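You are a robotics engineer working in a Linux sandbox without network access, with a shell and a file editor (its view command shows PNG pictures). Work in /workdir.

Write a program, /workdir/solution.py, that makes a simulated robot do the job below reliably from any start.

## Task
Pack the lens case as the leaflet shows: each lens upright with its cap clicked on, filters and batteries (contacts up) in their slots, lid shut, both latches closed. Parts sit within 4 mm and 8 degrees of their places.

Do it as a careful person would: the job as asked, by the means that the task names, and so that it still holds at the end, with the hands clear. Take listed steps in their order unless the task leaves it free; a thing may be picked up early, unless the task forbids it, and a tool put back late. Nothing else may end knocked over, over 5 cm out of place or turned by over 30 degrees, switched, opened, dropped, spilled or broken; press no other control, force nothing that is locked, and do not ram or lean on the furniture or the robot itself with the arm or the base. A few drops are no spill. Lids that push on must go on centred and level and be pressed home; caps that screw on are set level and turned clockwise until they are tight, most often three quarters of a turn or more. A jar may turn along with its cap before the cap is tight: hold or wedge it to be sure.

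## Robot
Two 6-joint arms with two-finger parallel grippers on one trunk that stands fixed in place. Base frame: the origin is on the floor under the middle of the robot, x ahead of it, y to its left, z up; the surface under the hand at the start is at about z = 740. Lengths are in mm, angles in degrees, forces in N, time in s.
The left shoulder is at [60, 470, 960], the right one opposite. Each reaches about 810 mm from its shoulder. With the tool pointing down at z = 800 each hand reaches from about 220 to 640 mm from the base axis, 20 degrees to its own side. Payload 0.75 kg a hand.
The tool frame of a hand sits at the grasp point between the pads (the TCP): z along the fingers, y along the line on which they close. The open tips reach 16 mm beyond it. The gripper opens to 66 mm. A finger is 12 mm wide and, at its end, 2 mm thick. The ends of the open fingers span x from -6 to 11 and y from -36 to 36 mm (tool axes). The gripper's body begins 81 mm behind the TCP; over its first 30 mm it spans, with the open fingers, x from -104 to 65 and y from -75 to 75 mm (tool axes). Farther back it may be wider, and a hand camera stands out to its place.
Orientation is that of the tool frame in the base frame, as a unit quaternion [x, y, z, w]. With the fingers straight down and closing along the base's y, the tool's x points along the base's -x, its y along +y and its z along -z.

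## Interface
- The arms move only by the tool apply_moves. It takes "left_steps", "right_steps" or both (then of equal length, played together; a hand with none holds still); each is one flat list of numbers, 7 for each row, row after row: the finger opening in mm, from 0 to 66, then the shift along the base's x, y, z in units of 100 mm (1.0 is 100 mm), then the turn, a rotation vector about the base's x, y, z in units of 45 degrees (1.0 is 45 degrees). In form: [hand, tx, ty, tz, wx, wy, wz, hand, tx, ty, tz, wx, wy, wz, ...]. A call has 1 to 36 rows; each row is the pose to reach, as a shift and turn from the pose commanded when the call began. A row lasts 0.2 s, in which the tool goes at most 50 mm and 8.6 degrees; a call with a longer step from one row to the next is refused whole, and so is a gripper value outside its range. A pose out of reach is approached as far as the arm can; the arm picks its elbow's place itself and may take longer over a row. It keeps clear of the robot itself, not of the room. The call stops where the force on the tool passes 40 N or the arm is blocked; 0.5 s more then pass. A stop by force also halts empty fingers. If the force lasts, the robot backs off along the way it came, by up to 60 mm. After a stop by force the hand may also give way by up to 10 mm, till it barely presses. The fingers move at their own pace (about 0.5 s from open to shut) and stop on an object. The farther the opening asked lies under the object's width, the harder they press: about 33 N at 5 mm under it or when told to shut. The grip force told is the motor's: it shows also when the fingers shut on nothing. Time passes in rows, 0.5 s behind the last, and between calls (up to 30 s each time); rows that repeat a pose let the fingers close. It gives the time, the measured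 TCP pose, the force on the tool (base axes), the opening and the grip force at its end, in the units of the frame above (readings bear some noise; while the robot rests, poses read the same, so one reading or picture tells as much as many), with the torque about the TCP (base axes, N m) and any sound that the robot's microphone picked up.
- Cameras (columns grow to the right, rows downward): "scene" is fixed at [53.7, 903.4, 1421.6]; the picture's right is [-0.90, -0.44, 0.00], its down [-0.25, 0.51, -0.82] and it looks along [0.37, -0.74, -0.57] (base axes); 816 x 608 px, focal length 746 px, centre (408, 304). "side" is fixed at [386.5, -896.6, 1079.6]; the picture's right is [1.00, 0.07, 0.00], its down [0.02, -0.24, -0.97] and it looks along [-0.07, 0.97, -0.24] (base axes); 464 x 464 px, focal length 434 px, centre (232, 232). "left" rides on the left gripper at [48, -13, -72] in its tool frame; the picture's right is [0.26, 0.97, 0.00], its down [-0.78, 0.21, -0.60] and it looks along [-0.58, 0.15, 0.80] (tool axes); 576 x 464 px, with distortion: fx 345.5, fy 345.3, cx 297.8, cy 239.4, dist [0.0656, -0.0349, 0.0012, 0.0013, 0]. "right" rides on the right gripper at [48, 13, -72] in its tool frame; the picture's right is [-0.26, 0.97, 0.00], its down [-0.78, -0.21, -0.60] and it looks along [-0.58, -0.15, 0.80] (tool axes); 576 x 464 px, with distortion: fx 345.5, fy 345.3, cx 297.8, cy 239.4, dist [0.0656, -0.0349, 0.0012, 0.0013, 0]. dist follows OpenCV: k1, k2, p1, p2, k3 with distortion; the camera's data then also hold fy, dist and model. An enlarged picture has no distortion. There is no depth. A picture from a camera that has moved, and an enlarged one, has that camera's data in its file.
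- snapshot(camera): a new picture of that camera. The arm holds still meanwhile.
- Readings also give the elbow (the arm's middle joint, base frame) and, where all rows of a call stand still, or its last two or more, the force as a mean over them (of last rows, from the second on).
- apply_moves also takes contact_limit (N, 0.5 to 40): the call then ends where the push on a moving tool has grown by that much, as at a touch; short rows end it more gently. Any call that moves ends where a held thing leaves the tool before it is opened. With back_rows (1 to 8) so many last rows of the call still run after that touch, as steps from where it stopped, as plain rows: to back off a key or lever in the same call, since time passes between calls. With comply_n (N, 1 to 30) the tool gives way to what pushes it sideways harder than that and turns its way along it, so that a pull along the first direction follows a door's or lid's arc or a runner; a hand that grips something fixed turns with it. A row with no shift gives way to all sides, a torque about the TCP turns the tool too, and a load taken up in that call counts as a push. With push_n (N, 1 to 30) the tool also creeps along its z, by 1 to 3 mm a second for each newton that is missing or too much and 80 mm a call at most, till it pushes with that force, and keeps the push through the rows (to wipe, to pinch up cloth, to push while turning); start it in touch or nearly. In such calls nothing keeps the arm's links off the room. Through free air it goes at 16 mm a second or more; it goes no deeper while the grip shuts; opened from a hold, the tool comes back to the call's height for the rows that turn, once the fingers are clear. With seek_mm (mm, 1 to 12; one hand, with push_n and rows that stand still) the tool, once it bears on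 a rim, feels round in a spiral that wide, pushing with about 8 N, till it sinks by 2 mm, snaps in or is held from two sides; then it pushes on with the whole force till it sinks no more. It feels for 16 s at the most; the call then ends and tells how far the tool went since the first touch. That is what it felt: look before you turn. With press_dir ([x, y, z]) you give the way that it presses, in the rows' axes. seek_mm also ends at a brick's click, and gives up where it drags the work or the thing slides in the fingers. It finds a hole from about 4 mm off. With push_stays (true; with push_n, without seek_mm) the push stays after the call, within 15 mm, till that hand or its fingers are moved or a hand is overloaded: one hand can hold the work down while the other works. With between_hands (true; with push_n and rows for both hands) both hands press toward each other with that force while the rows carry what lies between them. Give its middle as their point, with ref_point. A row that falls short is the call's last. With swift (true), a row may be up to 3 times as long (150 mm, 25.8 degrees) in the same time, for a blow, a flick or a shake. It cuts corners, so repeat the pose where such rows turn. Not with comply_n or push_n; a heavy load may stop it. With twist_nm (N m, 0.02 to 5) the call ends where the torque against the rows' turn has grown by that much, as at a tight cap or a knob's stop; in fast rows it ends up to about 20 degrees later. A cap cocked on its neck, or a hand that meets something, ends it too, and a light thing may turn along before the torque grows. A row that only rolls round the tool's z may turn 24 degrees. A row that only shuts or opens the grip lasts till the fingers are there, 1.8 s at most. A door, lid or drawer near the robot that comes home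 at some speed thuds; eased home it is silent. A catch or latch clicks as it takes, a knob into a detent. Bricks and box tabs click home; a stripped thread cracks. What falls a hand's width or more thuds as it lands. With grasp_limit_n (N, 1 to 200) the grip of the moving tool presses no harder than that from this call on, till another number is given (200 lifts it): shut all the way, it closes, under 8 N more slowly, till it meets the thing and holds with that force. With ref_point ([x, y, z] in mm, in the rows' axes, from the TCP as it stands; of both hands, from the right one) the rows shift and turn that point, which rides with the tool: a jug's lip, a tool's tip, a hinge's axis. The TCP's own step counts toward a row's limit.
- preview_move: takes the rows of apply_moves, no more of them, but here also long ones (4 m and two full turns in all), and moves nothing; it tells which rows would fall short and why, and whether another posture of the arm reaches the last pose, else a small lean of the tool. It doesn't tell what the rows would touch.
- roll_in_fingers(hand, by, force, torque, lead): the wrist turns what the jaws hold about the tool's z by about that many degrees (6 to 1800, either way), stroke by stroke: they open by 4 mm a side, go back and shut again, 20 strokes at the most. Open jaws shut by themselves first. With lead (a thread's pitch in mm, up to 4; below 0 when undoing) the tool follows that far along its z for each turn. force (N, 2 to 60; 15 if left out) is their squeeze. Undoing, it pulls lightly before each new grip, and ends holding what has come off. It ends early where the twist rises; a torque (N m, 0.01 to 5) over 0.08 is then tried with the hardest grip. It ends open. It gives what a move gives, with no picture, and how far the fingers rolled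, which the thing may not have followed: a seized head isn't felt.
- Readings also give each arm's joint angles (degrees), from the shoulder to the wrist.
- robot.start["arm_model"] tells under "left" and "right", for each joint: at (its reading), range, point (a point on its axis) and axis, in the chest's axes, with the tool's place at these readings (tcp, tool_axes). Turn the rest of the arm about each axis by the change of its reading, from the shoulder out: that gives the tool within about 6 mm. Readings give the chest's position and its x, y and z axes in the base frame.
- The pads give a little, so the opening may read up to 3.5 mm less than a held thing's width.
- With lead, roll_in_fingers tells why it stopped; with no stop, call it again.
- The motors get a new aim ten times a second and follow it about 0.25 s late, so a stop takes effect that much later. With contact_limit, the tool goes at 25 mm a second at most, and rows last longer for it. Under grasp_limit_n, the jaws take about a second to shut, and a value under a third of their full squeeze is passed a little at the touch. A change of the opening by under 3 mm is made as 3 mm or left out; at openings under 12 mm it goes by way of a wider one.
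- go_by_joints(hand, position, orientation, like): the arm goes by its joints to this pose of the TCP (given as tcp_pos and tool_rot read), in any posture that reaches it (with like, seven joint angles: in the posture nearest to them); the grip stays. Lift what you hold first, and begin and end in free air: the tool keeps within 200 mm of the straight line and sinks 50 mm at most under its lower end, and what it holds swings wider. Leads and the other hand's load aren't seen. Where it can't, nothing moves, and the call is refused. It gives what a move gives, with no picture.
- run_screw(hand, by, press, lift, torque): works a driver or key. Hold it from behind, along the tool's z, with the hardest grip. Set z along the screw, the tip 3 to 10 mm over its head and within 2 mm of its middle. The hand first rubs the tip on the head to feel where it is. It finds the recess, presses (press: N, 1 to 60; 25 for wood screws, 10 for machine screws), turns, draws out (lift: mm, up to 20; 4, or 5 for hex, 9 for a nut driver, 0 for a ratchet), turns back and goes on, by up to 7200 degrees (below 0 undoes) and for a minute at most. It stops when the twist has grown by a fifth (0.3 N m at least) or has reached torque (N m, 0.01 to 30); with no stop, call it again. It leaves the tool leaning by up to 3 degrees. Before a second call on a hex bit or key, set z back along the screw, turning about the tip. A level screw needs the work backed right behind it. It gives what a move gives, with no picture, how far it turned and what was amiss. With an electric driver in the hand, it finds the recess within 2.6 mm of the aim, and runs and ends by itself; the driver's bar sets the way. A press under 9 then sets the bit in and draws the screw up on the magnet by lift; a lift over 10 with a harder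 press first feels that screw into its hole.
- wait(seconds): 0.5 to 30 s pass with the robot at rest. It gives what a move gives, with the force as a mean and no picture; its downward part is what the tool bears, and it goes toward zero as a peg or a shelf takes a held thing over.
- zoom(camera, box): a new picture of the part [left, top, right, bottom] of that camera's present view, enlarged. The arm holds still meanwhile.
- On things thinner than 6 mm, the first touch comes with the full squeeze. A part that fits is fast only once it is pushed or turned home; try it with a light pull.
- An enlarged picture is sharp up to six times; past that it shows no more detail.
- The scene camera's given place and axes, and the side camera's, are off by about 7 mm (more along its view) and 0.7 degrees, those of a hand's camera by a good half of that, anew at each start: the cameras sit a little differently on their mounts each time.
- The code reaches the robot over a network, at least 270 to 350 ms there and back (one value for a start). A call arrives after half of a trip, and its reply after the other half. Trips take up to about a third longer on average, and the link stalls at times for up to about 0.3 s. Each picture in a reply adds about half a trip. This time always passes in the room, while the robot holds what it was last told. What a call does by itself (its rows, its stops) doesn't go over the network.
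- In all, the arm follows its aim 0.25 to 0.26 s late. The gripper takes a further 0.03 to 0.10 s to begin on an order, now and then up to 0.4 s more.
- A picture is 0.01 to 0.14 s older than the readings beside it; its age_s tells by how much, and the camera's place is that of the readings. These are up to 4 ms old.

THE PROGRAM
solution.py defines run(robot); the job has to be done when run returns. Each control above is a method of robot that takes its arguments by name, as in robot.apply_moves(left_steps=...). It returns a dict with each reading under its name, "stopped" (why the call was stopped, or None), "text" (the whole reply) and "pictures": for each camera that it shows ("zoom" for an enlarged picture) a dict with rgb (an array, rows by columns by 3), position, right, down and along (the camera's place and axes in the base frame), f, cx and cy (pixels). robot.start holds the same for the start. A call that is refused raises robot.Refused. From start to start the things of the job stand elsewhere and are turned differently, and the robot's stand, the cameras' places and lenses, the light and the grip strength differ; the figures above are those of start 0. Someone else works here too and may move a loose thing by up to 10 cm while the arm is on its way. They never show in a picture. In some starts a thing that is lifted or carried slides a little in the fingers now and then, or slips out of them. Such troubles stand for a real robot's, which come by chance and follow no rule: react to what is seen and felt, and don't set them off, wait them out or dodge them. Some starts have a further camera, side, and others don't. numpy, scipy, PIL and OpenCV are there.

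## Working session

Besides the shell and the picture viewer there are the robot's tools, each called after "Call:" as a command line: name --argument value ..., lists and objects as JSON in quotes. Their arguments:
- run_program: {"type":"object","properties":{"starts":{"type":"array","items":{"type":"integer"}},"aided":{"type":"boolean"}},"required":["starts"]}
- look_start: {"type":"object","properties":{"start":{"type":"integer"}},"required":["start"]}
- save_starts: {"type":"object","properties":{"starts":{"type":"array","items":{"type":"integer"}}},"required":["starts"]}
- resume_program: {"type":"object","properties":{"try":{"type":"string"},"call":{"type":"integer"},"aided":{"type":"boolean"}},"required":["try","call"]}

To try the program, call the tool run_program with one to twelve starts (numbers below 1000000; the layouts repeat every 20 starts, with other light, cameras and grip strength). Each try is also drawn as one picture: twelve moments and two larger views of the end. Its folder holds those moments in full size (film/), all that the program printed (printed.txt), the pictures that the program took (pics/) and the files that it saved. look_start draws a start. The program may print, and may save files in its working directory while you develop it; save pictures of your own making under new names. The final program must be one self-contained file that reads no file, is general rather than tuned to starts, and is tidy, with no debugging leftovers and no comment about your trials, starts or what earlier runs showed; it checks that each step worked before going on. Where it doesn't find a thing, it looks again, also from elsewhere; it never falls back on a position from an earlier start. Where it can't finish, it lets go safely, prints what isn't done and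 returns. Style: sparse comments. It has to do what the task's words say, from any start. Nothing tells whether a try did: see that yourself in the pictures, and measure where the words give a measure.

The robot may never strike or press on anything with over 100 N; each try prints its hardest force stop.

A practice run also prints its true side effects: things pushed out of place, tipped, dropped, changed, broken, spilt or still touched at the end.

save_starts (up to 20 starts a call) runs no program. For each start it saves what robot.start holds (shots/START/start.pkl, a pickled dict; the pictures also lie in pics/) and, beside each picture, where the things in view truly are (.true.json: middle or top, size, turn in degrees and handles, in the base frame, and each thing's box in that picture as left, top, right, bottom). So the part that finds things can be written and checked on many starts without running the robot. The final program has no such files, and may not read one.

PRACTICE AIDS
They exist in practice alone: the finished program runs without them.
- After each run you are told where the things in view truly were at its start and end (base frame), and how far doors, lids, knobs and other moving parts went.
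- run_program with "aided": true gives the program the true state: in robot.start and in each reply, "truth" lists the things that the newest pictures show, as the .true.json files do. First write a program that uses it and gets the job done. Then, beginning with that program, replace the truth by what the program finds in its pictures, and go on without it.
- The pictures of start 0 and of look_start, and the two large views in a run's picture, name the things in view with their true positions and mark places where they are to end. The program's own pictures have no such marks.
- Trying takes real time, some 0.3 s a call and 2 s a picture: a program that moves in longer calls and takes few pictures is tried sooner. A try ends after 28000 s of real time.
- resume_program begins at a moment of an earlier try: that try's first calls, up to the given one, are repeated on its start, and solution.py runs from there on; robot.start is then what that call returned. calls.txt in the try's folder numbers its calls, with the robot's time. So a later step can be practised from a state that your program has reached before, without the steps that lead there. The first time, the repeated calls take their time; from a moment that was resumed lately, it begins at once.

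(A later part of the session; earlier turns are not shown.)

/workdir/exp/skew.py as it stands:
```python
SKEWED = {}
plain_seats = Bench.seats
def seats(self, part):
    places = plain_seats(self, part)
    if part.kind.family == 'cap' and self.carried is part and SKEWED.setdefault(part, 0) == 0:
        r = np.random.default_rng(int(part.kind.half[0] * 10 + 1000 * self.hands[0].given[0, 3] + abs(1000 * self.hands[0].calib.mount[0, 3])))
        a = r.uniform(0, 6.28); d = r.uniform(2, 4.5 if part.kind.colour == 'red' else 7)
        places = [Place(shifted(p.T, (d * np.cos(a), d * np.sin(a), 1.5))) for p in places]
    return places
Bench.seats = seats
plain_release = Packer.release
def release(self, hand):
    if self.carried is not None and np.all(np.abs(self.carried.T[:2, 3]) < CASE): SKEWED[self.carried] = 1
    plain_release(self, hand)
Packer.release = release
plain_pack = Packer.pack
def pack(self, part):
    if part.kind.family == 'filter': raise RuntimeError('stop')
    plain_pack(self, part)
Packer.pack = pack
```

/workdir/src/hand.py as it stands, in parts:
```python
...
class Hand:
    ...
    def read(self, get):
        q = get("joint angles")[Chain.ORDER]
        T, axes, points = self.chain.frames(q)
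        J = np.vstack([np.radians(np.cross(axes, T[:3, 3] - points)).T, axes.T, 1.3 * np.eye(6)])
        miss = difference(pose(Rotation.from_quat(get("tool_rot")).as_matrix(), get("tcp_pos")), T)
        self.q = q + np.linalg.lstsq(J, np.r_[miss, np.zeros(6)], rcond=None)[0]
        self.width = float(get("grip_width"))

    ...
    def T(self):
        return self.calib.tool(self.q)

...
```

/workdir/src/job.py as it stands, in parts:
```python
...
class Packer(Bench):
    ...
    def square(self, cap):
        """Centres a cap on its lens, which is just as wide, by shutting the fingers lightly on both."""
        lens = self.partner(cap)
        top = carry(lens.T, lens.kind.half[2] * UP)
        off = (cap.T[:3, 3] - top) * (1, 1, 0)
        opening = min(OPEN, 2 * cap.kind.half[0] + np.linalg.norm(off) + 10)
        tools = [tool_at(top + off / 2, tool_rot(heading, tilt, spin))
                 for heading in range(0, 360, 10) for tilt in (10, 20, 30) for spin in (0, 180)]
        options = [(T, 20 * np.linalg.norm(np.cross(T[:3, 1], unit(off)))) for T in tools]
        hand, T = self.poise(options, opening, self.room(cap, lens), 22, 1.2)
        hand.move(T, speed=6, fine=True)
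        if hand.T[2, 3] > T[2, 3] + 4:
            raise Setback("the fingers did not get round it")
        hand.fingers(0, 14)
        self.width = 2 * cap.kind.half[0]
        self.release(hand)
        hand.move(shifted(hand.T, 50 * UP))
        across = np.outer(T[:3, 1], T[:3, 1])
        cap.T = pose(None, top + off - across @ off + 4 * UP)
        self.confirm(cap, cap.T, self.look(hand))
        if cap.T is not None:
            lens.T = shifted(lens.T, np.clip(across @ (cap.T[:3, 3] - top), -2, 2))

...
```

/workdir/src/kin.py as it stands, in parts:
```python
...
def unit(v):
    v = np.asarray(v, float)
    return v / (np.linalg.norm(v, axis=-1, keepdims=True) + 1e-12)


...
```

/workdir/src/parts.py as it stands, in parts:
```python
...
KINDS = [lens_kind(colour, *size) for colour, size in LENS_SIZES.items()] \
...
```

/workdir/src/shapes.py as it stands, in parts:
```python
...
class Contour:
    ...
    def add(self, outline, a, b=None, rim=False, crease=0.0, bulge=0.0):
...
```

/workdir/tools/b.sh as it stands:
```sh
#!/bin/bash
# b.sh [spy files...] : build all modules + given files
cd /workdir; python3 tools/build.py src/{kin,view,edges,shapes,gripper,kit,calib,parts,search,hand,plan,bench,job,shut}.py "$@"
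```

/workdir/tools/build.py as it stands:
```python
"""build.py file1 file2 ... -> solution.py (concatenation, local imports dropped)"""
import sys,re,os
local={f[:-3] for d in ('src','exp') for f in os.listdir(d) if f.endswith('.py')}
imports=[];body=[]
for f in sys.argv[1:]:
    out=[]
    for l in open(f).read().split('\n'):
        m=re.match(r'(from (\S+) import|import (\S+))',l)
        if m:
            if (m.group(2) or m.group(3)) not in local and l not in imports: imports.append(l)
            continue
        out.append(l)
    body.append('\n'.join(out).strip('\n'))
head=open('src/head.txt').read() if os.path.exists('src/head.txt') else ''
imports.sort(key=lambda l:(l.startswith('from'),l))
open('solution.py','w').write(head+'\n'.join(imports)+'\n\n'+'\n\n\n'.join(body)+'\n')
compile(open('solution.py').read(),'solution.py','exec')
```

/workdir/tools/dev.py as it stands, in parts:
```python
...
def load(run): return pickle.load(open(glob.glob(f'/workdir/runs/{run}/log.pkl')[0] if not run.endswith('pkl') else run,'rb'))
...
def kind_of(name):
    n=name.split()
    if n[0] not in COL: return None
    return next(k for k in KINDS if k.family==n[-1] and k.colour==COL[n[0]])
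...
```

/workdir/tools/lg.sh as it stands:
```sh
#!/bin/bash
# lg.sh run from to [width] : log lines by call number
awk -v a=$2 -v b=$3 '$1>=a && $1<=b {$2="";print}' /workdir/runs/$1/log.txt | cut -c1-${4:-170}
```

Call:
run_program --starts '[3,6,7,9]' --aided true

```text
start 3: the program ran to its end; ended at 710 s after 292 calls; force stops 1, the hardest at 40 N; side effects: none; picture: runs/029_start3/film.png
truly, at the start (base frame, mm): wide lens middle [425.0, 245.0, 776.0], turned -90.0 degrees; normal lens middle [528.0, 388.0, 779.0], turned 26.0 degrees; portrait lens middle [504.0, 213.0, 782.0], turned 6.0 degrees; long lens middle [442.0, 393.0, 785.0], turned -23.0 degrees; amber filter middle [330.0, -245.0, 778.0], turned -90.0 degrees; daylight filter middle [330.0, -295.0, 778.0], turned -90.0 degrees; dense filter middle [330.0, -195.0, 778.0], turned -90.0 degrees; camera battery middle [293.0, 380.0, 779.0], turned 167.0 degrees; camera battery middle [373.0, 259.0, 779.0], turned 0.0 degrees; wide lens cap middle [347.0, -372.0, 756.0], turned -110.0 degrees; normal lens cap middle [442.0, -175.0, 756.0], turned 34.0 degrees; portrait lens cap middle [525.0, -205.0, 756.0], turned -90.0 degrees; long lens cap middle [504.0, -300.0, 756.0], turned 5.0 degrees; left case latch middle [287.0, 105.0, 780.0], turned to 75.0 degrees (shut 0.0, open 75.0); right case latch middle [287.0, -65.0, 780.0], turned to 75.0 degrees (shut 0.0, open 75.0); lens case middle [399.0, 20.0, 773.0], turned -90.0 degrees
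truly, at the end (base frame, mm): wide lens middle [432.0, 123.0, 784.0], turned -130.0 degrees; normal lens middle [433.0, 60.0, 787.0], turned -14.0 degrees; portrait lens middle [433.0, -9.0, 790.0], turned 78.0 degrees; long lens middle [432.0, -82.0, 793.0], turned 164.0 degrees; amber filter middle [330.0, -245.0, 778.0], turned -90.0 degrees; daylight filter middle [330.0, -295.0, 778.0], turned -90.0 degrees; dense filter middle [330.0, -195.0, 778.0], turned -90.0 degrees; camera battery middle [293.0, 380.0, 779.0], turned 167.0 degrees; camera battery middle [373.0, 259.0, 779.0], turned 0.0 degrees; wide lens cap middle [432.0, 123.0, 812.0], turned 130.0 degrees; normal lens cap middle [433.0, 60.0, 818.0], turned -47.0 degrees; portrait lens cap middle [433.0, -9.0, 824.0], turned -164.0 degrees; long lens cap middle [432.0, -82.0, 830.0], turned -52.0 degrees; right case latch middle [287.0, -65.0, 780.0], turned to 75.0 degrees (shut 0.0, open 75.0); leaflet middle [692.0, 393.0, 873.0], turned -87.0 degrees; left case latch middle [287.0, 105.0, 780.0], turned to 75.0 degrees (shut 0.0, open 75.0)
truly, parts that move: left case latch turns from 0 (shut) to 75 (open) degrees: 75 at the start, 75 to 75 on the way, 75 at the end; right case latch turns from 0 (shut) to 75 (open) degrees: 75 at the start, 75 to 75 on the way, 75 at the end; lens case lid turns from 0 (shut) to 100 (open) degrees: 100 at the start, 100 to 100 on the way, 100 at the end
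Not done: stop; the lid and the latches are open

start 6: the program ran to its end; ended at 761 s after 321 calls; force stops 0; side effects: none; picture: runs/029_start6/film.png
truly, at the start (base frame, mm): wide lens middle [367.0, 296.0, 776.0], turned -112.0 degrees; normal lens middle [452.0, 289.0, 779.0], turned -108.0 degrees; portrait lens middle [555.0, 313.0, 782.0], turned 100.0 degrees; long lens middle [495.0, 436.0, 785.0], turned 82.0 degrees; amber filter middle [330.0, -195.0, 778.0], turned -90.0 degrees; daylight filter middle [330.0, -245.0, 778.0], turned -90.0 degrees; dense filter middle [330.0, -145.0, 778.0], turned -90.0 degrees; camera battery middle [313.0, 430.0, 779.0], turned -92.0 degrees; camera battery middle [228.0, 363.0, 759.0], turned -110.0 degrees; wide lens cap middle [555.0, -220.0, 756.0], turned 73.0 degrees; normal lens cap middle [322.0, -317.0, 756.0], turned 40.0 degrees; portrait lens cap middle [488.0, -136.0, 756.0], turned -18.0 degrees; long lens cap middle [422.0, -257.0, 756.0], turned -166.0 degrees; right case latch middle [287.0, -15.0, 780.0], turned to 75.0 degrees (shut 0.0, open 75.0); lens case middle [399.0, 70.0, 773.0], turned -90.0 degrees; lens case lid middle [552.0, 70.0, 882.0], turned to 100.0 degrees (shut 0.0, open 100.0)
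truly, at the end (base frame, mm): wide lens middle [433.0, 172.0, 784.0], turned 78.0 degrees; normal lens middle [433.0, 111.0, 787.0], turned 50.0 degrees; portrait lens middle [433.0, 42.0, 790.0], turned 73.0 degrees; long lens middle [433.0, -33.0, 793.0], turned -102.0 degrees; amber filter middle [330.0, -195.0, 778.0], turned -90.0 degrees; daylight filter middle [330.0, -245.0, 778.0], turned -90.0 degrees; dense filter middle [330.0, -145.0, 778.0], turned -90.0 degrees; camera battery middle [313.0, 430.0, 779.0], turned -92.0 degrees; camera battery middle [228.0, 363.0, 759.0], turned -110.0 degrees; wide lens cap middle [433.0, 172.0, 812.0], turned -14.0 degrees; normal lens cap middle [433.0, 111.0, 818.0], turned -108.0 degrees; portrait lens cap middle [433.0, 42.0, 824.0], turned -64.0 degrees; long lens cap middle [433.0, -33.0, 830.0], turned 13.0 degrees; left case latch middle [287.0, 155.0, 780.0], turned to 75.0 degrees (shut 0.0, open 75.0); right case latch middle [287.0, -15.0, 780.0], turned to 75.0 degrees (shut 0.0, open 75.0); white lead middle [640.0, -226.0, 743.0]
truly, parts that move: right case latch turns from 0 (shut) to 75 (open) degrees: 75 at the start, 75 to 75 on the way, 75 at the end; lens case lid turns from 0 (shut) to 100 (open) degrees: 100 at the start, 100 to 100 on the way, 100 at the end; left case latch turns from 0 (shut) to 75 (open) degrees: 75 at the start, 75 to 75 on the way, 75 at the end
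Not done: stop; the lid and the latches are open

start 7: the program ran to its end; ended at 704 s after 290 calls; force stops 0; side effects: none; picture: runs/029_start7/film.png
truly, at the start (base frame, mm): wide lens middle [357.0, 518.0, 762.0], turned 3.0 degrees; normal lens middle [431.0, 527.0, 764.0], turned 2.0 degrees; portrait lens middle [600.0, 328.0, 782.0], turned -76.0 degrees; long lens middle [516.0, 384.0, 785.0], turned 12.0 degrees; amber filter middle [380.0, -195.0, 778.0], turned -90.0 degrees; daylight filter middle [380.0, -245.0, 778.0], turned -90.0 degrees; dense filter middle [380.0, -145.0, 778.0], turned -90.0 degrees; camera battery middle [349.0, 361.0, 779.0], turned 159.0 degrees; camera battery middle [411.0, 390.0, 779.0], turned -18.0 degrees; wide lens cap middle [624.0, -228.0, 755.0], turned 136.0 degrees; normal lens cap middle [469.0, -128.0, 756.0], turned -147.0 degrees; portrait lens cap middle [562.0, -131.0, 756.0], turned -166.0 degrees; long lens cap middle [491.0, -271.0, 756.0], turned 144.0 degrees; left case latch middle [337.0, 155.0, 780.0], turned to 75.0 degrees (shut 0.0, open 75.0); right case latch middle [337.0, -15.0, 780.0], turned to 75.0 degrees (shut 0.0, open 75.0); lens case middle [449.0, 70.0, 773.0], turned -90.0 degrees
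truly, at the end (base frame, mm): wide lens middle [479.0, 175.0, 784.0], turned 110.0 degrees; normal lens middle [481.0, 113.0, 787.0], turned -85.0 degrees; portrait lens middle [482.0, 45.0, 790.0], turned -113.0 degrees; long lens middle [483.0, -30.0, 793.0], turned 126.0 degrees; amber filter middle [380.0, -195.0, 778.0], turned -90.0 degrees; daylight filter middle [380.0, -245.0, 778.0], turned -90.0 degrees; dense filter middle [380.0, -145.0, 778.0], turned -90.0 degrees; camera battery middle [349.0, 361.0, 779.0], turned 159.0 degrees; camera battery middle [411.0, 390.0, 779.0], turned -18.0 degrees; wide lens cap middle [479.0, 175.0, 812.0], turned 23.0 degrees; normal lens cap middle [481.0, 113.0, 818.0], turned 133.0 degrees; portrait lens cap middle [482.0, 45.0, 824.0], turned 178.0 degrees; long lens cap middle [483.0, -30.0, 830.0], turned -35.0 degrees; right case latch middle [336.0, -14.0, 780.0], turned to 75.0 degrees (shut 0.0, open 75.0); left case latch middle [335.0, 156.0, 780.0], turned to 75.0 degrees (shut 0.0, open 75.0); white lead middle [690.0, -226.0, 743.0]
truly, parts that move: left case latch turns from 0 (shut) to 75 (open) degrees: 75 at the start, 75 to 75 on the way, 75 at the end; right case latch turns from 0 (shut) to 75 (open) degrees: 75 at the start, 75 to 75 on the way, 75 at the end; lens case lid turns from 0 (shut) to 100 (open) degrees: 100 at the start, 100 to 100 on the way, 100 at the end
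Not done: stop; the lid and the latches are open

start 9: the program ran to its end; ended at 770 s after 312 calls; force stops 0; side effects: none; picture: runs/029_start9/film.png
truly, at the start (base frame, mm): wide lens middle [425.0, 245.0, 776.0], turned -90.0 degrees; normal lens middle [561.0, 358.0, 779.0], turned -167.0 degrees; portrait lens middle [535.0, 275.0, 782.0], turned -131.0 degrees; long lens middle [398.0, 340.0, 785.0], turned -76.0 degrees; amber filter middle [330.0, -245.0, 778.0], turned -90.0 degrees; daylight filter middle [330.0, -295.0, 778.0], turned -90.0 degrees; dense filter middle [330.0, -195.0, 778.0], turned -90.0 degrees; camera battery middle [363.0, 259.0, 779.0], turned 134.0 degrees; camera battery middle [492.0, 371.0, 779.0], turned 42.0 degrees; wide lens cap middle [506.0, -364.0, 756.0], turned 81.0 degrees; normal lens cap middle [436.0, -176.0, 756.0], turned 93.0 degrees; portrait lens cap middle [537.0, -157.0, 756.0], turned 85.0 degrees; long lens cap middle [378.0, -342.0, 756.0], turned -180.0 degrees; left case latch middle [287.0, 105.0, 780.0], turned to 75.0 degrees (shut 0.0, open 75.0); lens case lid middle [552.0, 20.0, 882.0], turned to 100.0 degrees (shut 0.0, open 100.0); lens case middle [399.0, 20.0, 773.0], turned -90.0 degrees
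truly, at the end (base frame, mm): wide lens middle [433.0, 124.0, 784.0], turned 90.0 degrees; normal lens middle [433.0, 60.0, 787.0], turned -55.0 degrees; portrait lens middle [433.0, -7.0, 790.0], turned 179.0 degrees; long lens middle [432.0, -82.0, 793.0], turned 118.0 degrees; amber filter middle [330.0, -245.0, 778.0], turned -90.0 degrees; daylight filter middle [330.0, -295.0, 778.0], turned -90.0 degrees; dense filter middle [330.0, -195.0, 778.0], turned -90.0 degrees; camera battery middle [363.0, 259.0, 779.0], turned 134.0 degrees; camera battery middle [492.0, 371.0, 779.0], turned 42.0 degrees; wide lens cap middle [433.0, 124.0, 812.0], turned -72.0 degrees; normal lens cap middle [433.0, 60.0, 818.0], turned 6.0 degrees; portrait lens cap middle [433.0, -7.0, 824.0], turned -13.0 degrees; long lens cap middle [432.0, -82.0, 830.0], turned -1.0 degrees; right case latch middle [287.0, -65.0, 780.0], turned to 75.0 degrees (shut 0.0, open 75.0); left case latch middle [287.0, 105.0, 780.0], turned to 75.0 degrees (shut 0.0, open 75.0); white lead middle [640.0, -276.0, 743.0]
truly, parts that move: left case latch turns from 0 (shut) to 75 (open) degrees: 75 at the start, 75 to 75 on the way, 75 at the end; lens case lid turns from 0 (shut) to 100 (open) degrees: 100 at the start, 100 to 100 on the way, 100 at the end; right case latch turns from 0 (shut) to 75 (open) degrees: 75 at the start, 75 to 75 on the way, 75 at the end
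Not done: stop; the lid and the latches are open
```

```bash
cd /workdir; for s in 3 6 7 9; do echo == $s; awk '/PACK green cap/{p=1} p' runs/029_start$s/log.txt | grep "SQUARE\|squared\| click\|SETBACK\|!! st" | sed -E 's/ +/ /g; s/ (green|blue|yellow|red) lens/ | L/; s/ cap//' | cut -c1-150; done
```

```text
== 3
 163 406 SQUARE green [25.0, 102.9, 62.8] t5.5 true [25.0, 103.0, 63.0] t7 | L [28.8, 103.3, 33.3] t0.2 true [28.0, 103.0, 33.0] t0
 173 432 squared green [27.3, 102.8, 62.5] t5.7 true [27.0, 102.0, 62.0] t0 | L [27.3, 102.9, 33.3] t0.2 true [27.0, 102.0, 33.0] t0
 179 444 click True green [27.2, 102.7, 61.9] t5.6 true [27.0, 103.0, 61.0] t0
 205 508 SQUARE blue [28.8, 37.7, 68.5] t6.8 true [29.0, 38.0, 69.0] t8 | L [29.0, 42.7, 36.5] t0.6 true [29.0, 42.0, 36.0] t0
 213 522 squared blue [27.4, 40.1, 68.6] t4.5 true [27.0, 40.0, 69.0] t3 | L [29.6, 41.7, 36.5] t0.6 true [29.0, 40.0, 36.0] t0
 220 534 click True blue [27.4, 39.8, 68.2] t1.1 true [28.0, 40.0, 67.0] t0
 242 593 SQUARE yellow [31.9, -29.4, 74.0] t3.7 true [32.0, -29.0, 75.0] t6 | L [28.4, -26.5, 39.4] t0.2 true [29.0, -28.0, 39.0] t0
 251 613 squared yellow [28.0, -28.7, 74.0] t0.2 true [28.0, -29.0, 74.0] t0 | L [29.2, -27.2, 39.4] t0.2 true [29.0, -28.0, 39.0] t0
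 258 630 click True yellow [28.3, -28.6, 74.0] t0.3 true [28.0, -28.0, 73.0] t0
 290 702 click True red [25.3, -100.8, 80.2] t2.1 true [27.0, -102.0, 79.0] t0
== 6
 176 437 click True green [28.9, 102.1, 63.2] t1.3 true [29.0, 102.0, 61.0] t0
 196 485 SQUARE blue [26.7, 36.5, 68.9] t8.4 true [27.0, 36.0, 69.0] t9 | L [29.1, 42.1, 36.6] t0.2 true [29.0, 42.0, 36.0] t0
 210 512 squared blue [25.8, 36.9, 68.8] t7.7 true [26.0, 37.0, 69.0] t8 | L [29.8, 41.7, 36.6] t0.2 true [29.0, 40.0, 36.0] t0
 210 512 SQUARE blue [25.8, 36.9, 68.8] t7.7 true [26.0, 37.0, 69.0] t8 | L [29.8, 41.7, 36.6] t0.2 true [29.0, 40.0, 36.0] t0
 218 527 squared blue [25.7, 36.6, 68.7] t7.3 true [26.0, 36.0, 69.0] t8 | L [28.9, 42.3, 36.6] t0.2 true [28.0, 40.0, 36.0] t0
 244 581 click True blue [28.8, 39.8, 68.5] t0.8 true [28.0, 41.0, 67.0] t0
 268 644 SQUARE yellow [26.7, -31.7, 75.1] t6.6 true [27.0, -32.0, 75.0] t8 | L [28.4, -26.7, 39.8] t0.5 true [28.0, -28.0, 39.0] t0
 276 662 squared yellow [27.3, -26.8, 74.2] t0.2 true [28.0, -27.0, 74.0] t0 | L [28.4, -26.9, 39.8] t0.5 true [28.0, -28.0, 39.0] t0
 282 675 click True yellow [27.4, -26.9, 74.2] t0.2 true [28.0, -28.0, 73.0] t0
 306 728 SQUARE red [27.1, -104.5, 80.4] t4.5 true [27.0, -105.0, 80.0] t5 | L [28.5, -101.3, 42.1] t0.1 true [29.0, -101.0, 42.0] t0
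 314 743 squared red [27.9, -102.5, 80.0] t0.4 true [28.0, -102.0, 80.0] t0 | L [28.1, -102.6, 42.2] t0.1 true [28.0, -103.0, 42.0] t0
 320 754 click True red [27.8, -102.3, 79.9] t0.3 true [28.0, -103.0, 79.0] t0
== 7
 179 448 click True green [24.6, 104.9, 62.3] t0.9 true [24.0, 105.0, 61.0] t0
 202 504 SQUARE blue [23.5, 42.3, 68.8] t4.3 true [24.0, 42.0, 68.0] t5 | L [26.1, 43.4, 36.2] t0.2 true [26.0, 43.0, 36.0] t0
 211 526 squared blue [25.6, 43.0, 68.1] t0.2 true [26.0, 43.0, 68.0] t0 | L [25.7, 43.0, 36.2] t0.2 true [26.0, 42.0, 36.0] t0
 219 543 click True blue [25.8, 42.9, 68.1] t0.2 true [26.0, 43.0, 67.0] t0
 242 597 SQUARE yellow [26.1, -20.2, 75.1] t5.7 true [26.0, -20.0, 75.0] t8 | L [26.9, -25.1, 39.3] t0.2 true [27.0, -25.0, 39.0] t0
 251 617 squared yellow [27.3, -23.5, 74.0] t0.2 true [27.0, -24.0, 74.0] t0 | L [26.5, -24.0, 39.3] t0.2 true [27.0, -24.0, 39.0] t0
 257 628 click True yellow [27.2, -24.0, 74.2] t0.3 true [27.0, -25.0, 73.0] t0
 289 696 click True red [28.0, -99.8, 80.0] t0.5 true [28.0, -100.0, 79.0] t0
== 9
 167 427 SQUARE green [26.7, 106.4, 62.6] t7.2 true [27.0, 106.0, 63.0] t7 | L [28.2, 102.3, 33.0] t0.2 true [28.0, 102.0, 33.0] t0
 177 452 squared green [26.5, 103.6, 58.3] t2.6 true [28.0, 104.0, 62.0] t0 | L [27.5, 103.9, 33.0] t0.2 true [28.0, 104.0, 33.0] t0
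 184 466 click True green [25.9, 103.8, 57.4] t8.3 true [28.0, 104.0, 61.0] t0
 220 556 SQUARE blue [29.0, 44.4, 68.2] t2.5 true [29.0, 44.0, 68.0] t6 | L [28.1, 41.7, 36.4] t0.2 true [28.0, 41.0, 36.0] t0
 228 572 squared blue [28.2, 41.1, 68.2] t0.5 true [28.0, 41.0, 68.0] t0 | L [28.3, 41.0, 36.4] t0.2 true [29.0, 41.0, 36.0] t0
 238 592 click True blue [28.3, 41.2, 68.1] t0.5 true [28.0, 40.0, 67.0] t0
 275 684 click True yellow [26.8, -24.9, 74.6] t3.8 true [28.0, -27.0, 73.0] t0
 295 731 SQUARE red [27.1, -102.4, 80.1] t0.3 true [27.0, -103.0, 80.0] t0 | L [28.5, -100.3, 42.1] t0.2 true [27.0, -103.0, 42.0] t0
 303 746 squared red [27.3, -101.9, 80.1] t0.1 true [27.0, -102.0, 80.0] t0 | L [27.5, -102.1, 42.1] t0.2 true [27.0, -102.0, 42.0] t0
 311 762 click True red [27.5, -102.0, 80.0] t0.1 true [27.0, -102.0, 79.0] t0
```

```bash
cd /workdir; bash tools/lg.sh 029_start6 196 218 130; grep -o "^ *[0-9]* .*case\[[^]]*\]" runs/029_start7/log.txt | sed -E 's/ +/ /g; s/ look.*case/ /' | awk 'NR%6==0' | tr '\n' ';' | cut -c1-1200
```

```text
196  look r 115 d2.0/0.1 case[-0.1, 0.3, 0.0] bc0.27/0.5/1.0
196  confirm e0.86 off [0.3, -1.2, 8.4] blue cap [26.7, 36.5, 68.9] t8.4 true [27.0, 36.0, 69.0] t9
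196  SQUARE blue cap [26.7, 36.5, 68.9] t8.4 true [27.0, 36.0, 69.0] t9 blue lens [29.1, 42.1, 36.6] t0.2 true [29.0, 42.0, 36.0] 
197  fingers 65 -> 63.0 at [25.4, 33.5, 125.1]
198  travel r [26.3, 37.3, 98.9] h50 t30 s180 miss [-1.0, -0.5, -2.2] cpu 0.0
199  look r 53 d1.8/0.1 case[0.0, 0.5, 0.0] bc0.80/0.5/1.0
200  hop miss [1.4, -0.9, 0.3] bias [-0.2, 0.2, -0.1, 0.3, 0.0, -0.2]
201  look r 53 d0.2/0.0 case[0.1, 0.6, 0.0] bc0.81/0.5/1.0
202  hop miss [-0.9, 1.5, 2.4] bias [-0.2, 0.2, 0.0, 0.3, -0.1, -0.2]
203  look r 57 d0.2/0.0 case[-0.0, 0.6, -0.0] bc0.82/0.5/1.0
204  hop miss [-0.2, 0.7, 1.8] bias [-0.2, 0.2, 0.1, 0.4, -0.1, -0.3]
205  look r 56 d0.2/0.0 case[0.0, 0.5, -0.0] bc0.79/0.5/1.0
207  fingers 0 -> 48.4 at [25.3, 36.6, 73.7]
208  fingers 63 -> 63.3 at [25.1, 36.1, 75.0]
210  look r 89 d0.4/0.0 case[0.0, 0.4, -0.0] bc0.34/0.5/1.0
210  confirm e0.88 off [0.8, 0.2, 7.7] blue cap [25.8, 36.9, 68.8] t7.7 true [26.0, 37.0, 69.0] t8
210  squared blue cap [25.8, 36.9, 68.8] t7.7 true [26.0, 37.0, 69.0] t8 blue lens [29.8, 41.7, 36.6] t0.2 true [29.0, 40.0, 36.0]
210  SQUARE blue cap [25.8, 36.9, 68.8] t7.7 true [26.0, 37.0, 69.0] t8 blue lens [29.8, 41.7, 36.6] t0.2 true [29.0, 40.0, 36.0] 
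211  fingers 65 -> 63.3 at [24.2, 36.0, 120.2]
212  travel r [26.6, 37.0, 98.9] h60 t30 s180 miss [-0.3, 0.5, 0.1] cpu 0.0
213  look r 100 d0.3/0.1 case[0.1, 0.5, -0.0] bc0.81/0.4/1.0
215  fingers 0 -> 49.0 at [25.9, 36.4, 72.5]
216  fingers 63 -> 63.0 at [26.2, 36.7, 72.8]
218  look r 129 d0.1/0.0 case[0.0, 0.4, 0.0] bc0.35/0.5/0.9
218  confirm e0.87 off [1.1, 0.1, 7.3] blue cap [25.7, 36.6, 68.7] t7.3 true [26.0, 36.0, 69.0] t8
218  squared blue cap [25.7, 36.6, 68.7] t7.3 true [26.0, 36.0, 69.0] t8 blue lens [28.9, 42.3, 36.6] t0.2 true [28.0, 40.0, 36.0]
218  pick blue cap [25.7, 36.6, 68.7] t7.3 true [26.0, 36.0, 69.0] t8
218  plan 24 options 1 places cpu 0.3
 25 63 [-0.1, 0.2, -0.1]; 38 90 [0.2, 0.3, -0.0]; 55 159 [0.4, 0.3, 0.0]; 74 202 [-0.9, 0.8, 0.3]; 92 245 [-1.6, 1.4, 0.4]; 111 289 [-1.2, 1.8, 0.3]; 132 344 [-1.9, 1.4, 0.2]; 146 376 [-1.9, 1.7, 0.4]; 165 423 [-1.8, 1.6, 0.4]; 187 474 [-1.4, 1.8, 0.4]; 206 517 [-1.8, 1.7, 0.4]; 231 577 [-1.6, 1.5, 0.4]; 251 617 [-1.7, 1.5, 0.4]; 271 663 [-1.6, 1.6, 0.4];
```

```bash
cd /workdir; bash tools/lg.sh 029_start7 50 92 150 | grep -v "plan\|fingers" | cut -c1-150
```

```text
50  look l 4 d0.0/0.0 case[0.1, 0.0, -0.0] gl0.66/0.3/0.8 gl0.27/0.3/0.8 gl0.31/0.2/0.8 bl0.64/0.4/0.6 w42.7 n22 m0.66 green lens [-98.8, 447.0, 61.0]
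50  put at [28.2, 103.0, 33.0] [0.0, 0.0, 1.0] depth 32.0
52  travel l [26.7, 109.2, 103.0] h-75 t53 s180 miss [0.7, 0.2, -0.1] cpu 0.2
53  look l 90 d0.6/0.3 case[0.3, 0.1, -0.0] gl0.52/0.0/0.8 gl0.20/-0.3/0.8 gl0.16/-0.2/0.7 gl0.14/-0.2/0.8 w42.8 n41 m0.58 green lens [28.9, 101.7, 79
54  hop miss [2.3, 1.0, 1.1] bias [-0.1, -0.0, 0.1, 0.1, 0.0, -0.2]
55  look l 97 d0.5/0.1 case[0.4, 0.3, 0.0] gl0.56/-0.1/0.8 gl0.22/-0.4/0.7 gl0.17/-0.3/0.6 gl0.15/-0.2/0.7 w42.8 n41 m0.56 green lens [31.0, 103.7, 70
56  hop miss [0.6, -0.1, 0.0] bias [-0.1, -0.0, 0.1, -0.0, 0.0, -0.2]
57  look l 95 d0.2/0.0 case[0.5, 0.3, 0.0] gl0.57/-0.1/0.8 gl0.20/-0.3/0.7 gl0.15/-0.3/0.6 gl0.16/-0.2/0.7 w42.7 n41 m0.57 green lens [29.0, 103.4, 70
60  press [-0.0, -0.0, -2.5] off [-0.3, 0.6, -0.4] force [1.6, -2.4, 5.9]
63  look l 135 d1.6/0.1 case[-0.3, 0.8, 0.3] gl0.56/0.1/0.7
63  confirm e0.53 off [2.8, 0.2, 1.2] green lens [25.4, 105.5, 33.4] t0.8 true [25.0, 105.0, 33.0] t0
63  DONE green lens [25.4, 105.5, 33.4] t0.8 true [25.0, 105.0, 33.0] t0
63  PACK blue lens [-24.7, 455.0, 12.8] t90.0 true [-24.0, 457.0, 13.0] t89
63  pick blue lens [-24.7, 455.0, 12.8] t90.0 true [-24.0, 457.0, 13.0] t89
65  travel l [-25.3, 478.0, 98.9] h-89 t52 s180 miss [0.0, -0.5, 0.3] cpu 0.0
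66  look l 104 d1.1/0.3 case[-0.7, 0.8, 0.3] bl0.81/0.5/0.3 b0.82/0.7/1.0
67  hop miss [0.3, 0.6, 0.4] bias [-0.1, -0.0, 0.1, -0.0, 0.0, -0.2]
68  look l 64 d0.5/0.0 case[-0.8, 0.8, 0.3] bl0.70/0.0/0.8 b0.79/0.5/0.9
69  hop miss [0.5, -0.5, 0.6] bias [-0.1, -0.0, 0.1, 0.0, 0.0, -0.3]
70  look l 63 d0.2/0.0 case[-0.9, 0.8, 0.3] bl0.69/0.1/0.8 b0.79/0.5/0.9
74  look l 56 d0.2/0.1 case[-0.9, 0.8, 0.3] bl0.75/0.0/0.9 bl0.23/0.1/0.8 bl0.33/0.0/0.9 w48.4 n22 m0.75 blue lens [-22.2, 456.8, 61.8] t89.9 true [-2
74  put at [27.4, 41.9, 36.0] [0.0, 0.0, 1.0] depth 32.0
76  travel l [17.2, 39.0, 107.2] h14 t38 s0 miss [0.8, 0.7, 0.2] cpu 0.2
77  look l 146 d0.3/0.1 case[-1.5, 1.3, 0.4] bl0.61/0.2/0.9 bl0.62/0.2/0.9 bl0.50/0.2/0.9 gl0.74/0.1/0.5 w48.4 n22 m0.61 blue lens [28.2, 42.9, 83.0] 
78  hop miss [-0.8, 2.0, -1.5] bias [-0.1, -0.0, 0.1, 0.1, -0.0, -0.1]
79  look l 144 d0.1/0.0 case[-1.6, 1.3, 0.4] bl0.72/0.2/0.9 bl0.65/0.2/0.9 bl0.46/0.2/0.9 gl0.76/0.2/0.5 w48.4 n22 m0.72 blue lens [25.7, 44.5, 71.4] 
80  hop miss [-1.3, 1.6, -1.7] bias [-0.1, -0.0, 0.0, 0.0, -0.1, 0.0]
81  look l 141 d0.3/0.0 case[-1.6, 1.4, 0.4] bl0.73/0.2/0.9 bl0.68/0.2/0.9 bl0.48/0.2/0.9 gl0.75/0.2/0.5 w48.4 n22 m0.73 blue lens [24.4, 44.7, 71.4] 
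82  hop miss [-0.0, 0.0, 0.1] bias [-0.1, -0.0, -0.0, 0.2, -0.0, -0.1]
83  look l 141 d0.1/0.1 case[-1.6, 1.4, 0.4] bl0.72/0.1/0.9 bl0.64/0.1/0.9 bl0.53/0.2/0.9 gl0.76/0.2/0.5 w48.4 n22 m0.72 blue lens [26.3, 42.4, 72.9] 
86  press [-0.0, -0.0, -2.5] off [-0.1, 0.3, -0.7] force [0.9, -2.6, 6.9]
89  look l 186 d0.5/0.0 case[-1.6, 1.4, 0.4] gl0.75/0.1/0.5 bl0.78/0.1/0.9
89  confirm e0.77 off [0.4, 0.1, 1.0] blue lens [26.2, 42.7, 36.0] t0.0 true [26.0, 43.0, 36.0] t0
89  DONE blue lens [26.2, 42.7, 36.0] t0.0 true [26.0, 43.0, 36.0] t0
89  PACK yellow lens [144.6, 258.1, 31.1] t0.1 true [145.0, 258.0, 31.0] t0
89  pick yellow lens [144.6, 258.1, 31.1] t0.1 true [145.0, 258.0, 31.0] t0
91  travel l [144.2, 258.4, 100.1] h-33 t20 s180 miss [-0.1, -1.5, 1.4] cpu 0.1
92  look l 46 d0.3/0.1 case[-1.6, 1.4, 0.4] yl0.69/0.4/0.9
```

```bash
cd /workdir; python3 - <<'E'
s=open('src/job.py').read()
a='''        options = [(T, 20 * np.linalg.norm(np.cross(T[:3, 1], unit(off)))) for T in tools]
'''
b='''        options = [(T, 20 * (1 - abs(T[:3, 1] @ unit(off)))) for T in tools if abs(T[:3, 1] @ unit(off)) > 0.7]
'''
assert a in s; open('src/job.py','w').write(s.replace(a,b))
E
cat > tmp/e5.py <<'E'
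exec(open('/workdir/tools/rp.py').read())
import glob
for d in sorted(glob.glob('/workdir/runs/0[23][0-9]_*')):
    run=os.path.basename(d)
    if int(run[:3])<int(sys.argv[1]): continue
    try: log=load(run)
    except Exception: continue
    last={};touched=set();out=[];slips=0
    for e in log:
        if e['kind']=='look' and e['carried'] is not None: touched.add((KINDS[e['carried']].family,KINDS[e['carried']].colour))
        r=e.get('r') or {}
        if 'left the tool' in str(r.get('stopped')): slips+=1
        for t in r.get('truth',[]):
            if 'centre' not in t or 'battery' in t['name'] or 'latch' in t['name'] or 'lid' in t['name']: continue
            k=kind_of(t['name']);p=np.array(t['centre'])
            if t['name'] in last and np.linalg.norm((p-last[t['name']])[:2])>8 and abs(p[2]-last[t['name']][2])<12 and (k is None or (k.family,k.colour) not in touched):
                out.append(f"{t['name']}@{e['n']} {(p-last[t['name']]).tolist()}")
            last[t['name']]=p
    print(run,'slips',slips,out)
E
python3 tmp/e5.py 25 | cut -c1-200
```

```text
025_start0 slips 1 ['white plug@35 [42.0, 0.0, 0.0]', 'white plug@36 [-42.0, 0.0, 0.0]', 'white plug@36 [42.0, 0.0, 0.0]', 'white plug@182 [-42.0, 0.0, 0.0]', 'white plug@297 [42.0, 0.0, 0.0]', 'white
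025_start1 slips 0 ['blue plug@24 [42.0, 0.0, 0.0]', 'blue plug@25 [-42.0, 0.0, 0.0]', 'blue plug@25 [42.0, 0.0, 0.0]', 'white plug@35 [42.0, 0.0, 0.0]', 'white plug@36 [-42.0, 0.0, 0.0]', 'white plug
025_start11 slips 0 ['blue plug@24 [42.0, 0.0, 0.0]', 'blue plug@25 [-42.0, 0.0, 0.0]', 'blue plug@25 [42.0, 0.0, 0.0]', 'white plug@35 [42.0, 0.0, 0.0]', 'white plug@36 [-42.0, 0.0, 0.0]', 'white plu
025_start13 slips 0 ['white plug@31 [42.0, 0.0, 0.0]', 'white plug@32 [-42.0, 0.0, 0.0]', 'white plug@32 [42.0, 0.0, 0.0]', 'white plug@33 [-42.0, 0.0, 0.0]', 'white plug@440 [42.0, 0.0, 0.0]', 'white
025_start16 slips 0 ['white plug@31 [42.0, 0.0, 0.0]', 'white plug@32 [-42.0, 0.0, 0.0]', 'white plug@32 [42.0, 0.0, 0.0]', 'white plug@33 [-42.0, 0.0, 0.0]', 'white plug@332 [42.0, 0.0, 0.0]', 'white
025_start17 slips 0 ['white plug@35 [42.0, 0.0, 0.0]', 'white plug@36 [-42.0, 0.0, 0.0]', 'white plug@36 [42.0, 0.0, 0.0]', 'blue plug@39 [42.0, 0.0, 0.0]', 'blue plug@40 [-42.0, 0.0, 0.0]', 'blue plu
025_start2 slips 0 ['white plug@99 [42.0, 0.0, 0.0]', 'white plug@100 [-42.0, 0.0, 0.0]', 'white plug@100 [42.0, 0.0, 0.0]', 'white plug@105 [-42.0, 0.0, 0.0]', 'white plug@105 [42.0, 0.0, 0.0]', 'whi
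025_start4 slips 0 ['white plug@35 [42.0, 0.0, 0.0]', 'white plug@36 [-42.0, 0.0, 0.0]', 'white plug@36 [42.0, 0.0, 0.0]', 'red plug@45 [-42.0, 0.0, 0.0]', 'white plug@55 [-42.0, 0.0, 0.0]', 'white pl
025_start5 slips 0 ['normal lens cap@291 [-31.0, -92.0, 0.0]', 'white plug@472 [42.0, 0.0, 0.0]', 'white plug@473 [-42.0, 0.0, 0.0]', 'white plug@473 [42.0, 0.0, 0.0]', 'white plug@474 [-42.0, 0.0, 0.
025_start6 slips 0 ['wide lens@39 [42.0, -40.0, 0.0]', 'white plug@163 [42.0, 0.0, 0.0]', 'white plug@164 [-42.0, 0.0, 0.0]', 'white plug@164 [42.0, 0.0, 0.0]', 'white plug@165 [-42.0, 0.0, 0.0]', 'wh
025_start7 slips 0 ['white plug@184 [42.0, 0.0, 0.0]', 'white plug@185 [-42.0, 0.0, 0.0]', 'white plug@185 [42.0, 0.0, 0.0]', 'white plug@186 [-42.0, 0.0, 0.0]', 'white plug@192 [42.0, 0.0, 0.0]', 'wh
025_start8 slips 0 ['white plug@35 [42.0, 0.0, 0.0]', 'white plug@36 [-42.0, 0.0, 0.0]', 'white plug@36 [42.0, 0.0, 0.0]', 'white plug@160 [-42.0, 0.0, 0.0]', 'white plug@237 [42.0, 0.0, 0.0]', 'white
026_start0 slips 1 ['white plug@37 [42.0, 0.0, 0.0]', 'white plug@38 [-42.0, 0.0, 0.0]', 'white plug@38 [42.0, 0.0, 0.0]', 'wide lens@60 [-85.0, -10.0, 0.0]', 'white plug@184 [-42.0, 0.0, 0.0]', 'whit
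026_start10 slips 0 ['blue plug@26 [42.0, 0.0, 0.0]', 'blue plug@27 [-42.0, 0.0, 0.0]', 'blue plug@27 [42.0, 0.0, 0.0]', 'white plug@216 [42.0, 0.0, 0.0]', 'white plug@217 [-42.0, 0.0, 0.0]', 'white p
026_start12 slips 0 ['white plug@37 [42.0, 0.0, 0.0]', 'white plug@38 [-42.0, 0.0, 0.0]', 'white plug@38 [42.0, 0.0, 0.0]', 'portrait lens@103 [-79.0, -1.0, 0.0]', 'white plug@172 [-42.0, 0.0, 0.0]', 
026_start13 slips 1 ['normal lens@89 [7.0, -5.0, 0.0]', 'long lens@159 [97.0, 4.0, 0.0]', 'white plug@310 [42.0, 0.0, 0.0]', 'white plug@311 [-42.0, 0.0, 0.0]', 'white plug@311 [42.0, 0.0, 0.0]', 'whi
026_start14 slips 0 ['blue plug@27 [42.0, 0.0, 0.0]', 'white plug@37 [42.0, 0.0, 0.0]', 'white plug@38 [-42.0, 0.0, 0.0]', 'white plug@38 [42.0, 0.0, 0.0]', 'blue plug@146 [-42.0, 0.0, 0.0]', 'blue pl
026_start15 slips 0 ['long lens@41 [-71.0, -17.0, 0.0]', 'white plug@231 [42.0, 0.0, 0.0]', 'white plug@232 [-42.0, 0.0, 0.0]', 'white plug@232 [42.0, 0.0, 0.0]', 'white plug@233 [-42.0, 0.0, 0.0]', '
026_start18 slips 1 ['blue plug@26 [42.0, 0.0, 0.0]', 'blue plug@27 [-42.0, 0.0, 0.0]', 'blue plug@27 [42.0, 0.0, 0.0]', 'white plug@231 [42.0, 0.0, 0.0]', 'white plug@232 [-42.0, 0.0, 0.0]', 'white p
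026_start19 slips 0 ['blue plug@26 [42.0, 0.0, 0.0]', 'blue plug@27 [-42.0, 0.0, 0.0]', 'blue plug@27 [42.0, 0.0, 0.0]', 'white plug@37 [42.0, 0.0, 0.0]', 'white plug@38 [-42.0, 0.0, 0.0]', 'white plu
026_start2 slips 0 ['white plug@213 [42.0, 0.0, 0.0]', 'white plug@214 [-42.0, 0.0, 0.0]', 'white plug@214 [42.0, 0.0, 0.0]', 'white plug@215 [-42.0, 0.0, 0.0]', 'white plug@215 [42.0, 0.0, 0.0]', 'wh
026_start4 slips 1 ['white plug@37 [42.0, 0.0, 0.0]', 'white plug@38 [-42.0, 0.0, 0.0]', 'white plug@38 [42.0, 0.0, 0.0]', 'white plug@159 [-42.0, 0.0, 0.0]', 'white plug@159 [42.0, 0.0, 0.0]', 'white
026_start5 slips 0 ['white plug@237 [42.0, 0.0, 0.0]', 'white plug@238 [-42.0, 0.0, 0.0]', 'white plug@238 [42.0, 0.0, 0.0]', 'white plug@239 [-42.0, 0.0, 0.0]', 'white plug@239 [42.0, 0.0, 0.0]', 'wh
026_start7 slips 0 ['white plug@236 [42.0, 0.0, 0.0]', 'white plug@237 [-42.0, 0.0, 0.0]', 'white plug@237 [42.0, 0.0, 0.0]', 'white plug@238 [-42.0, 0.0, 0.0]', 'white plug@238 [42.0, 0.0, 0.0]', 'wh
027_start0 slips 1 ['white plug@37 [42.0, 0.0, 0.0]', 'white plug@38 [-42.0, 0.0, 0.0]', 'white plug@38 [42.0, 0.0, 0.0]', 'white plug@131 [-42.0, 0.0, 0.0]', 'white plug@191 [42.0, 0.0, 0.0]', 'white
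027_start14 slips 0 ['blue plug@27 [42.0, 0.0, 0.0]', 'white plug@37 [42.0, 0.0, 0.0]', 'white plug@38 [-42.0, 0.0, 0.0]', 'white plug@38 [42.0, 0.0, 0.0]', 'white plug@146 [-42.0, 0.0, 0.0]', 'white 
027_start21 slips 1 ['blue plug@26 [42.0, 0.0, 0.0]', 'blue plug@27 [-42.0, 0.0, 0.0]', 'blue plug@27 [42.0, 0.0, 0.0]', 'white plug@37 [42.0, 0.0, 0.0]', 'white plug@38 [-42.0, 0.0, 0.0]', 'white plu
027_start23 slips 1 ['blue plug@26 [42.0, 0.0, 0.0]', 'blue plug@27 [-42.0, 0.0, 0.0]', 'blue plug@27 [42.0, 0.0, 0.0]', 'white plug@33 [42.0, 0.0, 0.0]', 'white plug@34 [-42.0, 0.0, 0.0]', 'white plu
027_start26 slips 0 ['white plug@143 [42.0, 0.0, 0.0]', 'white plug@144 [-42.0, 0.0, 0.0]', 'white plug@144 [42.0, 0.0, 0.0]', 'white plug@145 [-42.0, 0.0, 0.0]', 'white plug@145 [42.0, 0.0, 0.0]', 'w
027_start28 slips 0 ['blue plug@26 [42.0, 0.0, 0.0]', 'blue plug@27 [-42.0, 0.0, 0.0]', 'blue plug@27 [42.0, 0.0, 0.0]', 'white plug@37 [42.0, 0.0, 0.0]', 'white plug@38 [-42.0, 0.0, 0.0]', 'white plu
027_start29 slips 0 ['white plug@219 [42.0, 0.0, 0.0]', 'white plug@220 [-42.0, 0.0, 0.0]', 'white plug@220 [42.0, 0.0, 0.0]', 'white plug@221 [-42.0, 0.0, 0.0]', 'white plug@221 [42.0, 0.0, 0.0]', 'w
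027_start31 slips 0 ['white plug@37 [42.0, 0.0, 0.0]', 'white plug@38 [-42.0, 0.0, 0.0]', 'white plug@38 [42.0, 0.0, 0.0]', 'blue plug@64 [-42.0, 0.0, 0.0]', 'white plug@148 [-42.0, 0.0, 0.0]', 'white
027_start36 slips 0 ['white plug@287 [42.0, 0.0, 0.0]', 'white plug@288 [-42.0, 0.0, 0.0]', 'white plug@288 [42.0, 0.0, 0.0]', 'white plug@289 [-42.0, 0.0, 0.0]', 'white plug@289 [42.0, 0.0, 0.0]', 'w
027_start37 slips 0 ['blue plug@26 [42.0, 0.0, 0.0]', 'blue plug@27 [-42.0, 0.0, 0.0]', 'blue plug@27 [42.0, 0.0, 0.0]', 'white plug@37 [42.0, 0.0, 0.0]', 'white plug@38 [-42.0, 0.0, 0.0]', 'white plu
027_start4 slips 2 ['white plug@37 [42.0, 0.0, 0.0]', 'white plug@38 [-42.0, 0.0, 0.0]', 'white plug@38 [42.0, 0.0, 0.0]', 'white plug@200 [-42.0, 0.0, 0.0]', 'white plug@208 [42.0, 0.0, 0.0]', 'white
027_start7 slips 3 ['white plug@542 [42.0, 0.0, 0.0]', 'white plug@543 [-42.0, 0.0, 0.0]', 'white plug@543 [42.0, 0.0, 0.0]', 'white plug@544 [-42.0, 0.0, 0.0]', 'white plug@544 [42.0, 0.0, 0.0]', 'wh
028_start25 slips 1 ['blue plug@62 [42.0, 0.0, 0.0]', 'blue plug@63 [-42.0, 0.0, 0.0]', 'blue plug@63 [42.0, 0.0, 0.0]', 'blue plug@64 [-42.0, 0.0, 0.0]', 'blue plug@64 [42.0, 0.0, 0.0]', 'blue plug@6
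028_start27 slips 0 ['blue plug@43 [42.0, 0.0, 0.0]', 'blue plug@44 [-42.0, 0.0, 0.0]', 'blue plug@44 [42.0, 0.0, 0.0]', 'blue plug@45 [-42.0, 0.0, 0.0]', 'blue plug@45 [42.0, 0.0, 0.0]', 'blue plug@4
028_start33 slips 0 ['white plug@33 [42.0, 0.0, 0.0]', 'white plug@34 [-42.0, 0.0, 0.0]', 'white plug@34 [42.0, 0.0, 0.0]', 'white plug@35 [-42.0, 0.0, 0.0]', 'white plug@220 [42.0, 0.0, 0.0]', 'white
028_start38 slips 0 ['red plug@72 [-42.0, 0.0, 0.0]', 'red plug@73 [42.0, 0.0, 0.0]', 'red plug@74 [-42.0, 0.0, 0.0]', 'red plug@74 [42.0, 0.0, 0.0]', 'red plug@75 [-42.0, 0.0, 0.0]', 'red plug@76 [42
028_start47 slips 0 ['blue plug@43 [42.0, 0.0, 0.0]', 'blue plug@44 [-42.0, 0.0, 0.0]', 'blue plug@44 [42.0, 0.0, 0.0]', 'blue plug@45 [-42.0, 0.0, 0.0]', 'blue plug@45 [42.0, 0.0, 0.0]', 'blue plug@4
028_start7 slips 0 ['white plug@210 [42.0, 0.0, 0.0]', 'white plug@211 [-42.0, 0.0, 0.0]', 'white plug@211 [42.0, 0.0, 0.0]', 'white plug@212 [-42.0, 0.0, 0.0]', 'white plug@212 [42.0, 0.0, 0.0]', 'wh
029_start3 slips 0 ['wide lens@43 [71.0, 44.0, 0.0]', 'white plug@223 [42.0, 0.0, 0.0]', 'white plug@224 [-42.0, 0.0, 0.0]', 'white plug@224 [42.0, 0.0, 0.0]', 'white plug@225 [-42.0, 0.0, 0.0]', 'whi
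029_start6 slips 0 ['white plug@130 [42.0, 0.0, 0.0]', 'white plug@131 [-42.0, 0.0, 0.0]', 'white plug@131 [42.0, 0.0, 0.0]', 'white plug@132 [-42.0, 0.0, 0.0]', 'white plug@132 [42.0, 0.0, 0.0]', 'wh
029_start7 slips 0 ['white plug@222 [42.0, 0.0, 0.0]', 'white plug@223 [-42.0, 0.0, 0.0]', 'white plug@223 [42.0, 0.0, 0.0]', 'white plug@224 [-42.0, 0.0, 0.0]', 'white plug@224 [42.0, 0.0, 0.0]', 'wh
029_start9 slips 0 ['blue plug@26 [42.0, 0.0, 0.0]', 'blue plug@27 [-42.0, 0.0, 0.0]', 'blue plug@27 [42.0, 0.0, 0.0]', 'white plug@154 [42.0, 0.0, 0.0]', 'white plug@187 [-42.0, 0.0, 0.0]', 'white pl
```

```bash
cd /workdir; sed -i "s/or 'lid' in t\['name'\]: continue/or 'lid' in t['name'] or 'plug' in t['name']: continue/; s/    print(run,'slips',slips,out)/    if out: print(run[1:3]+'-'+run[9:],' '.join(o.split(' [')[0] for o in out[:4]),end='; ')/" tmp/e5.py; python3 tmp/e5.py 25 | cut -c1-1500; bash tools/b.sh exp/spy.py
```

```text
25-11 normal lens@72; 25-13 long lens cap@598; 25-5 normal lens cap@291; 25-6 wide lens@39; 25-7 wide lens cap@824; 26-0 wide lens@60; 26-10 portrait lens cap@218; 26-12 portrait lens@103; 26-13 normal lens@89 long lens@159; 26-15 long lens@41; 27-23 long lens@123; 27-29 long lens cap@251; 29-3 wide lens@43; 
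```

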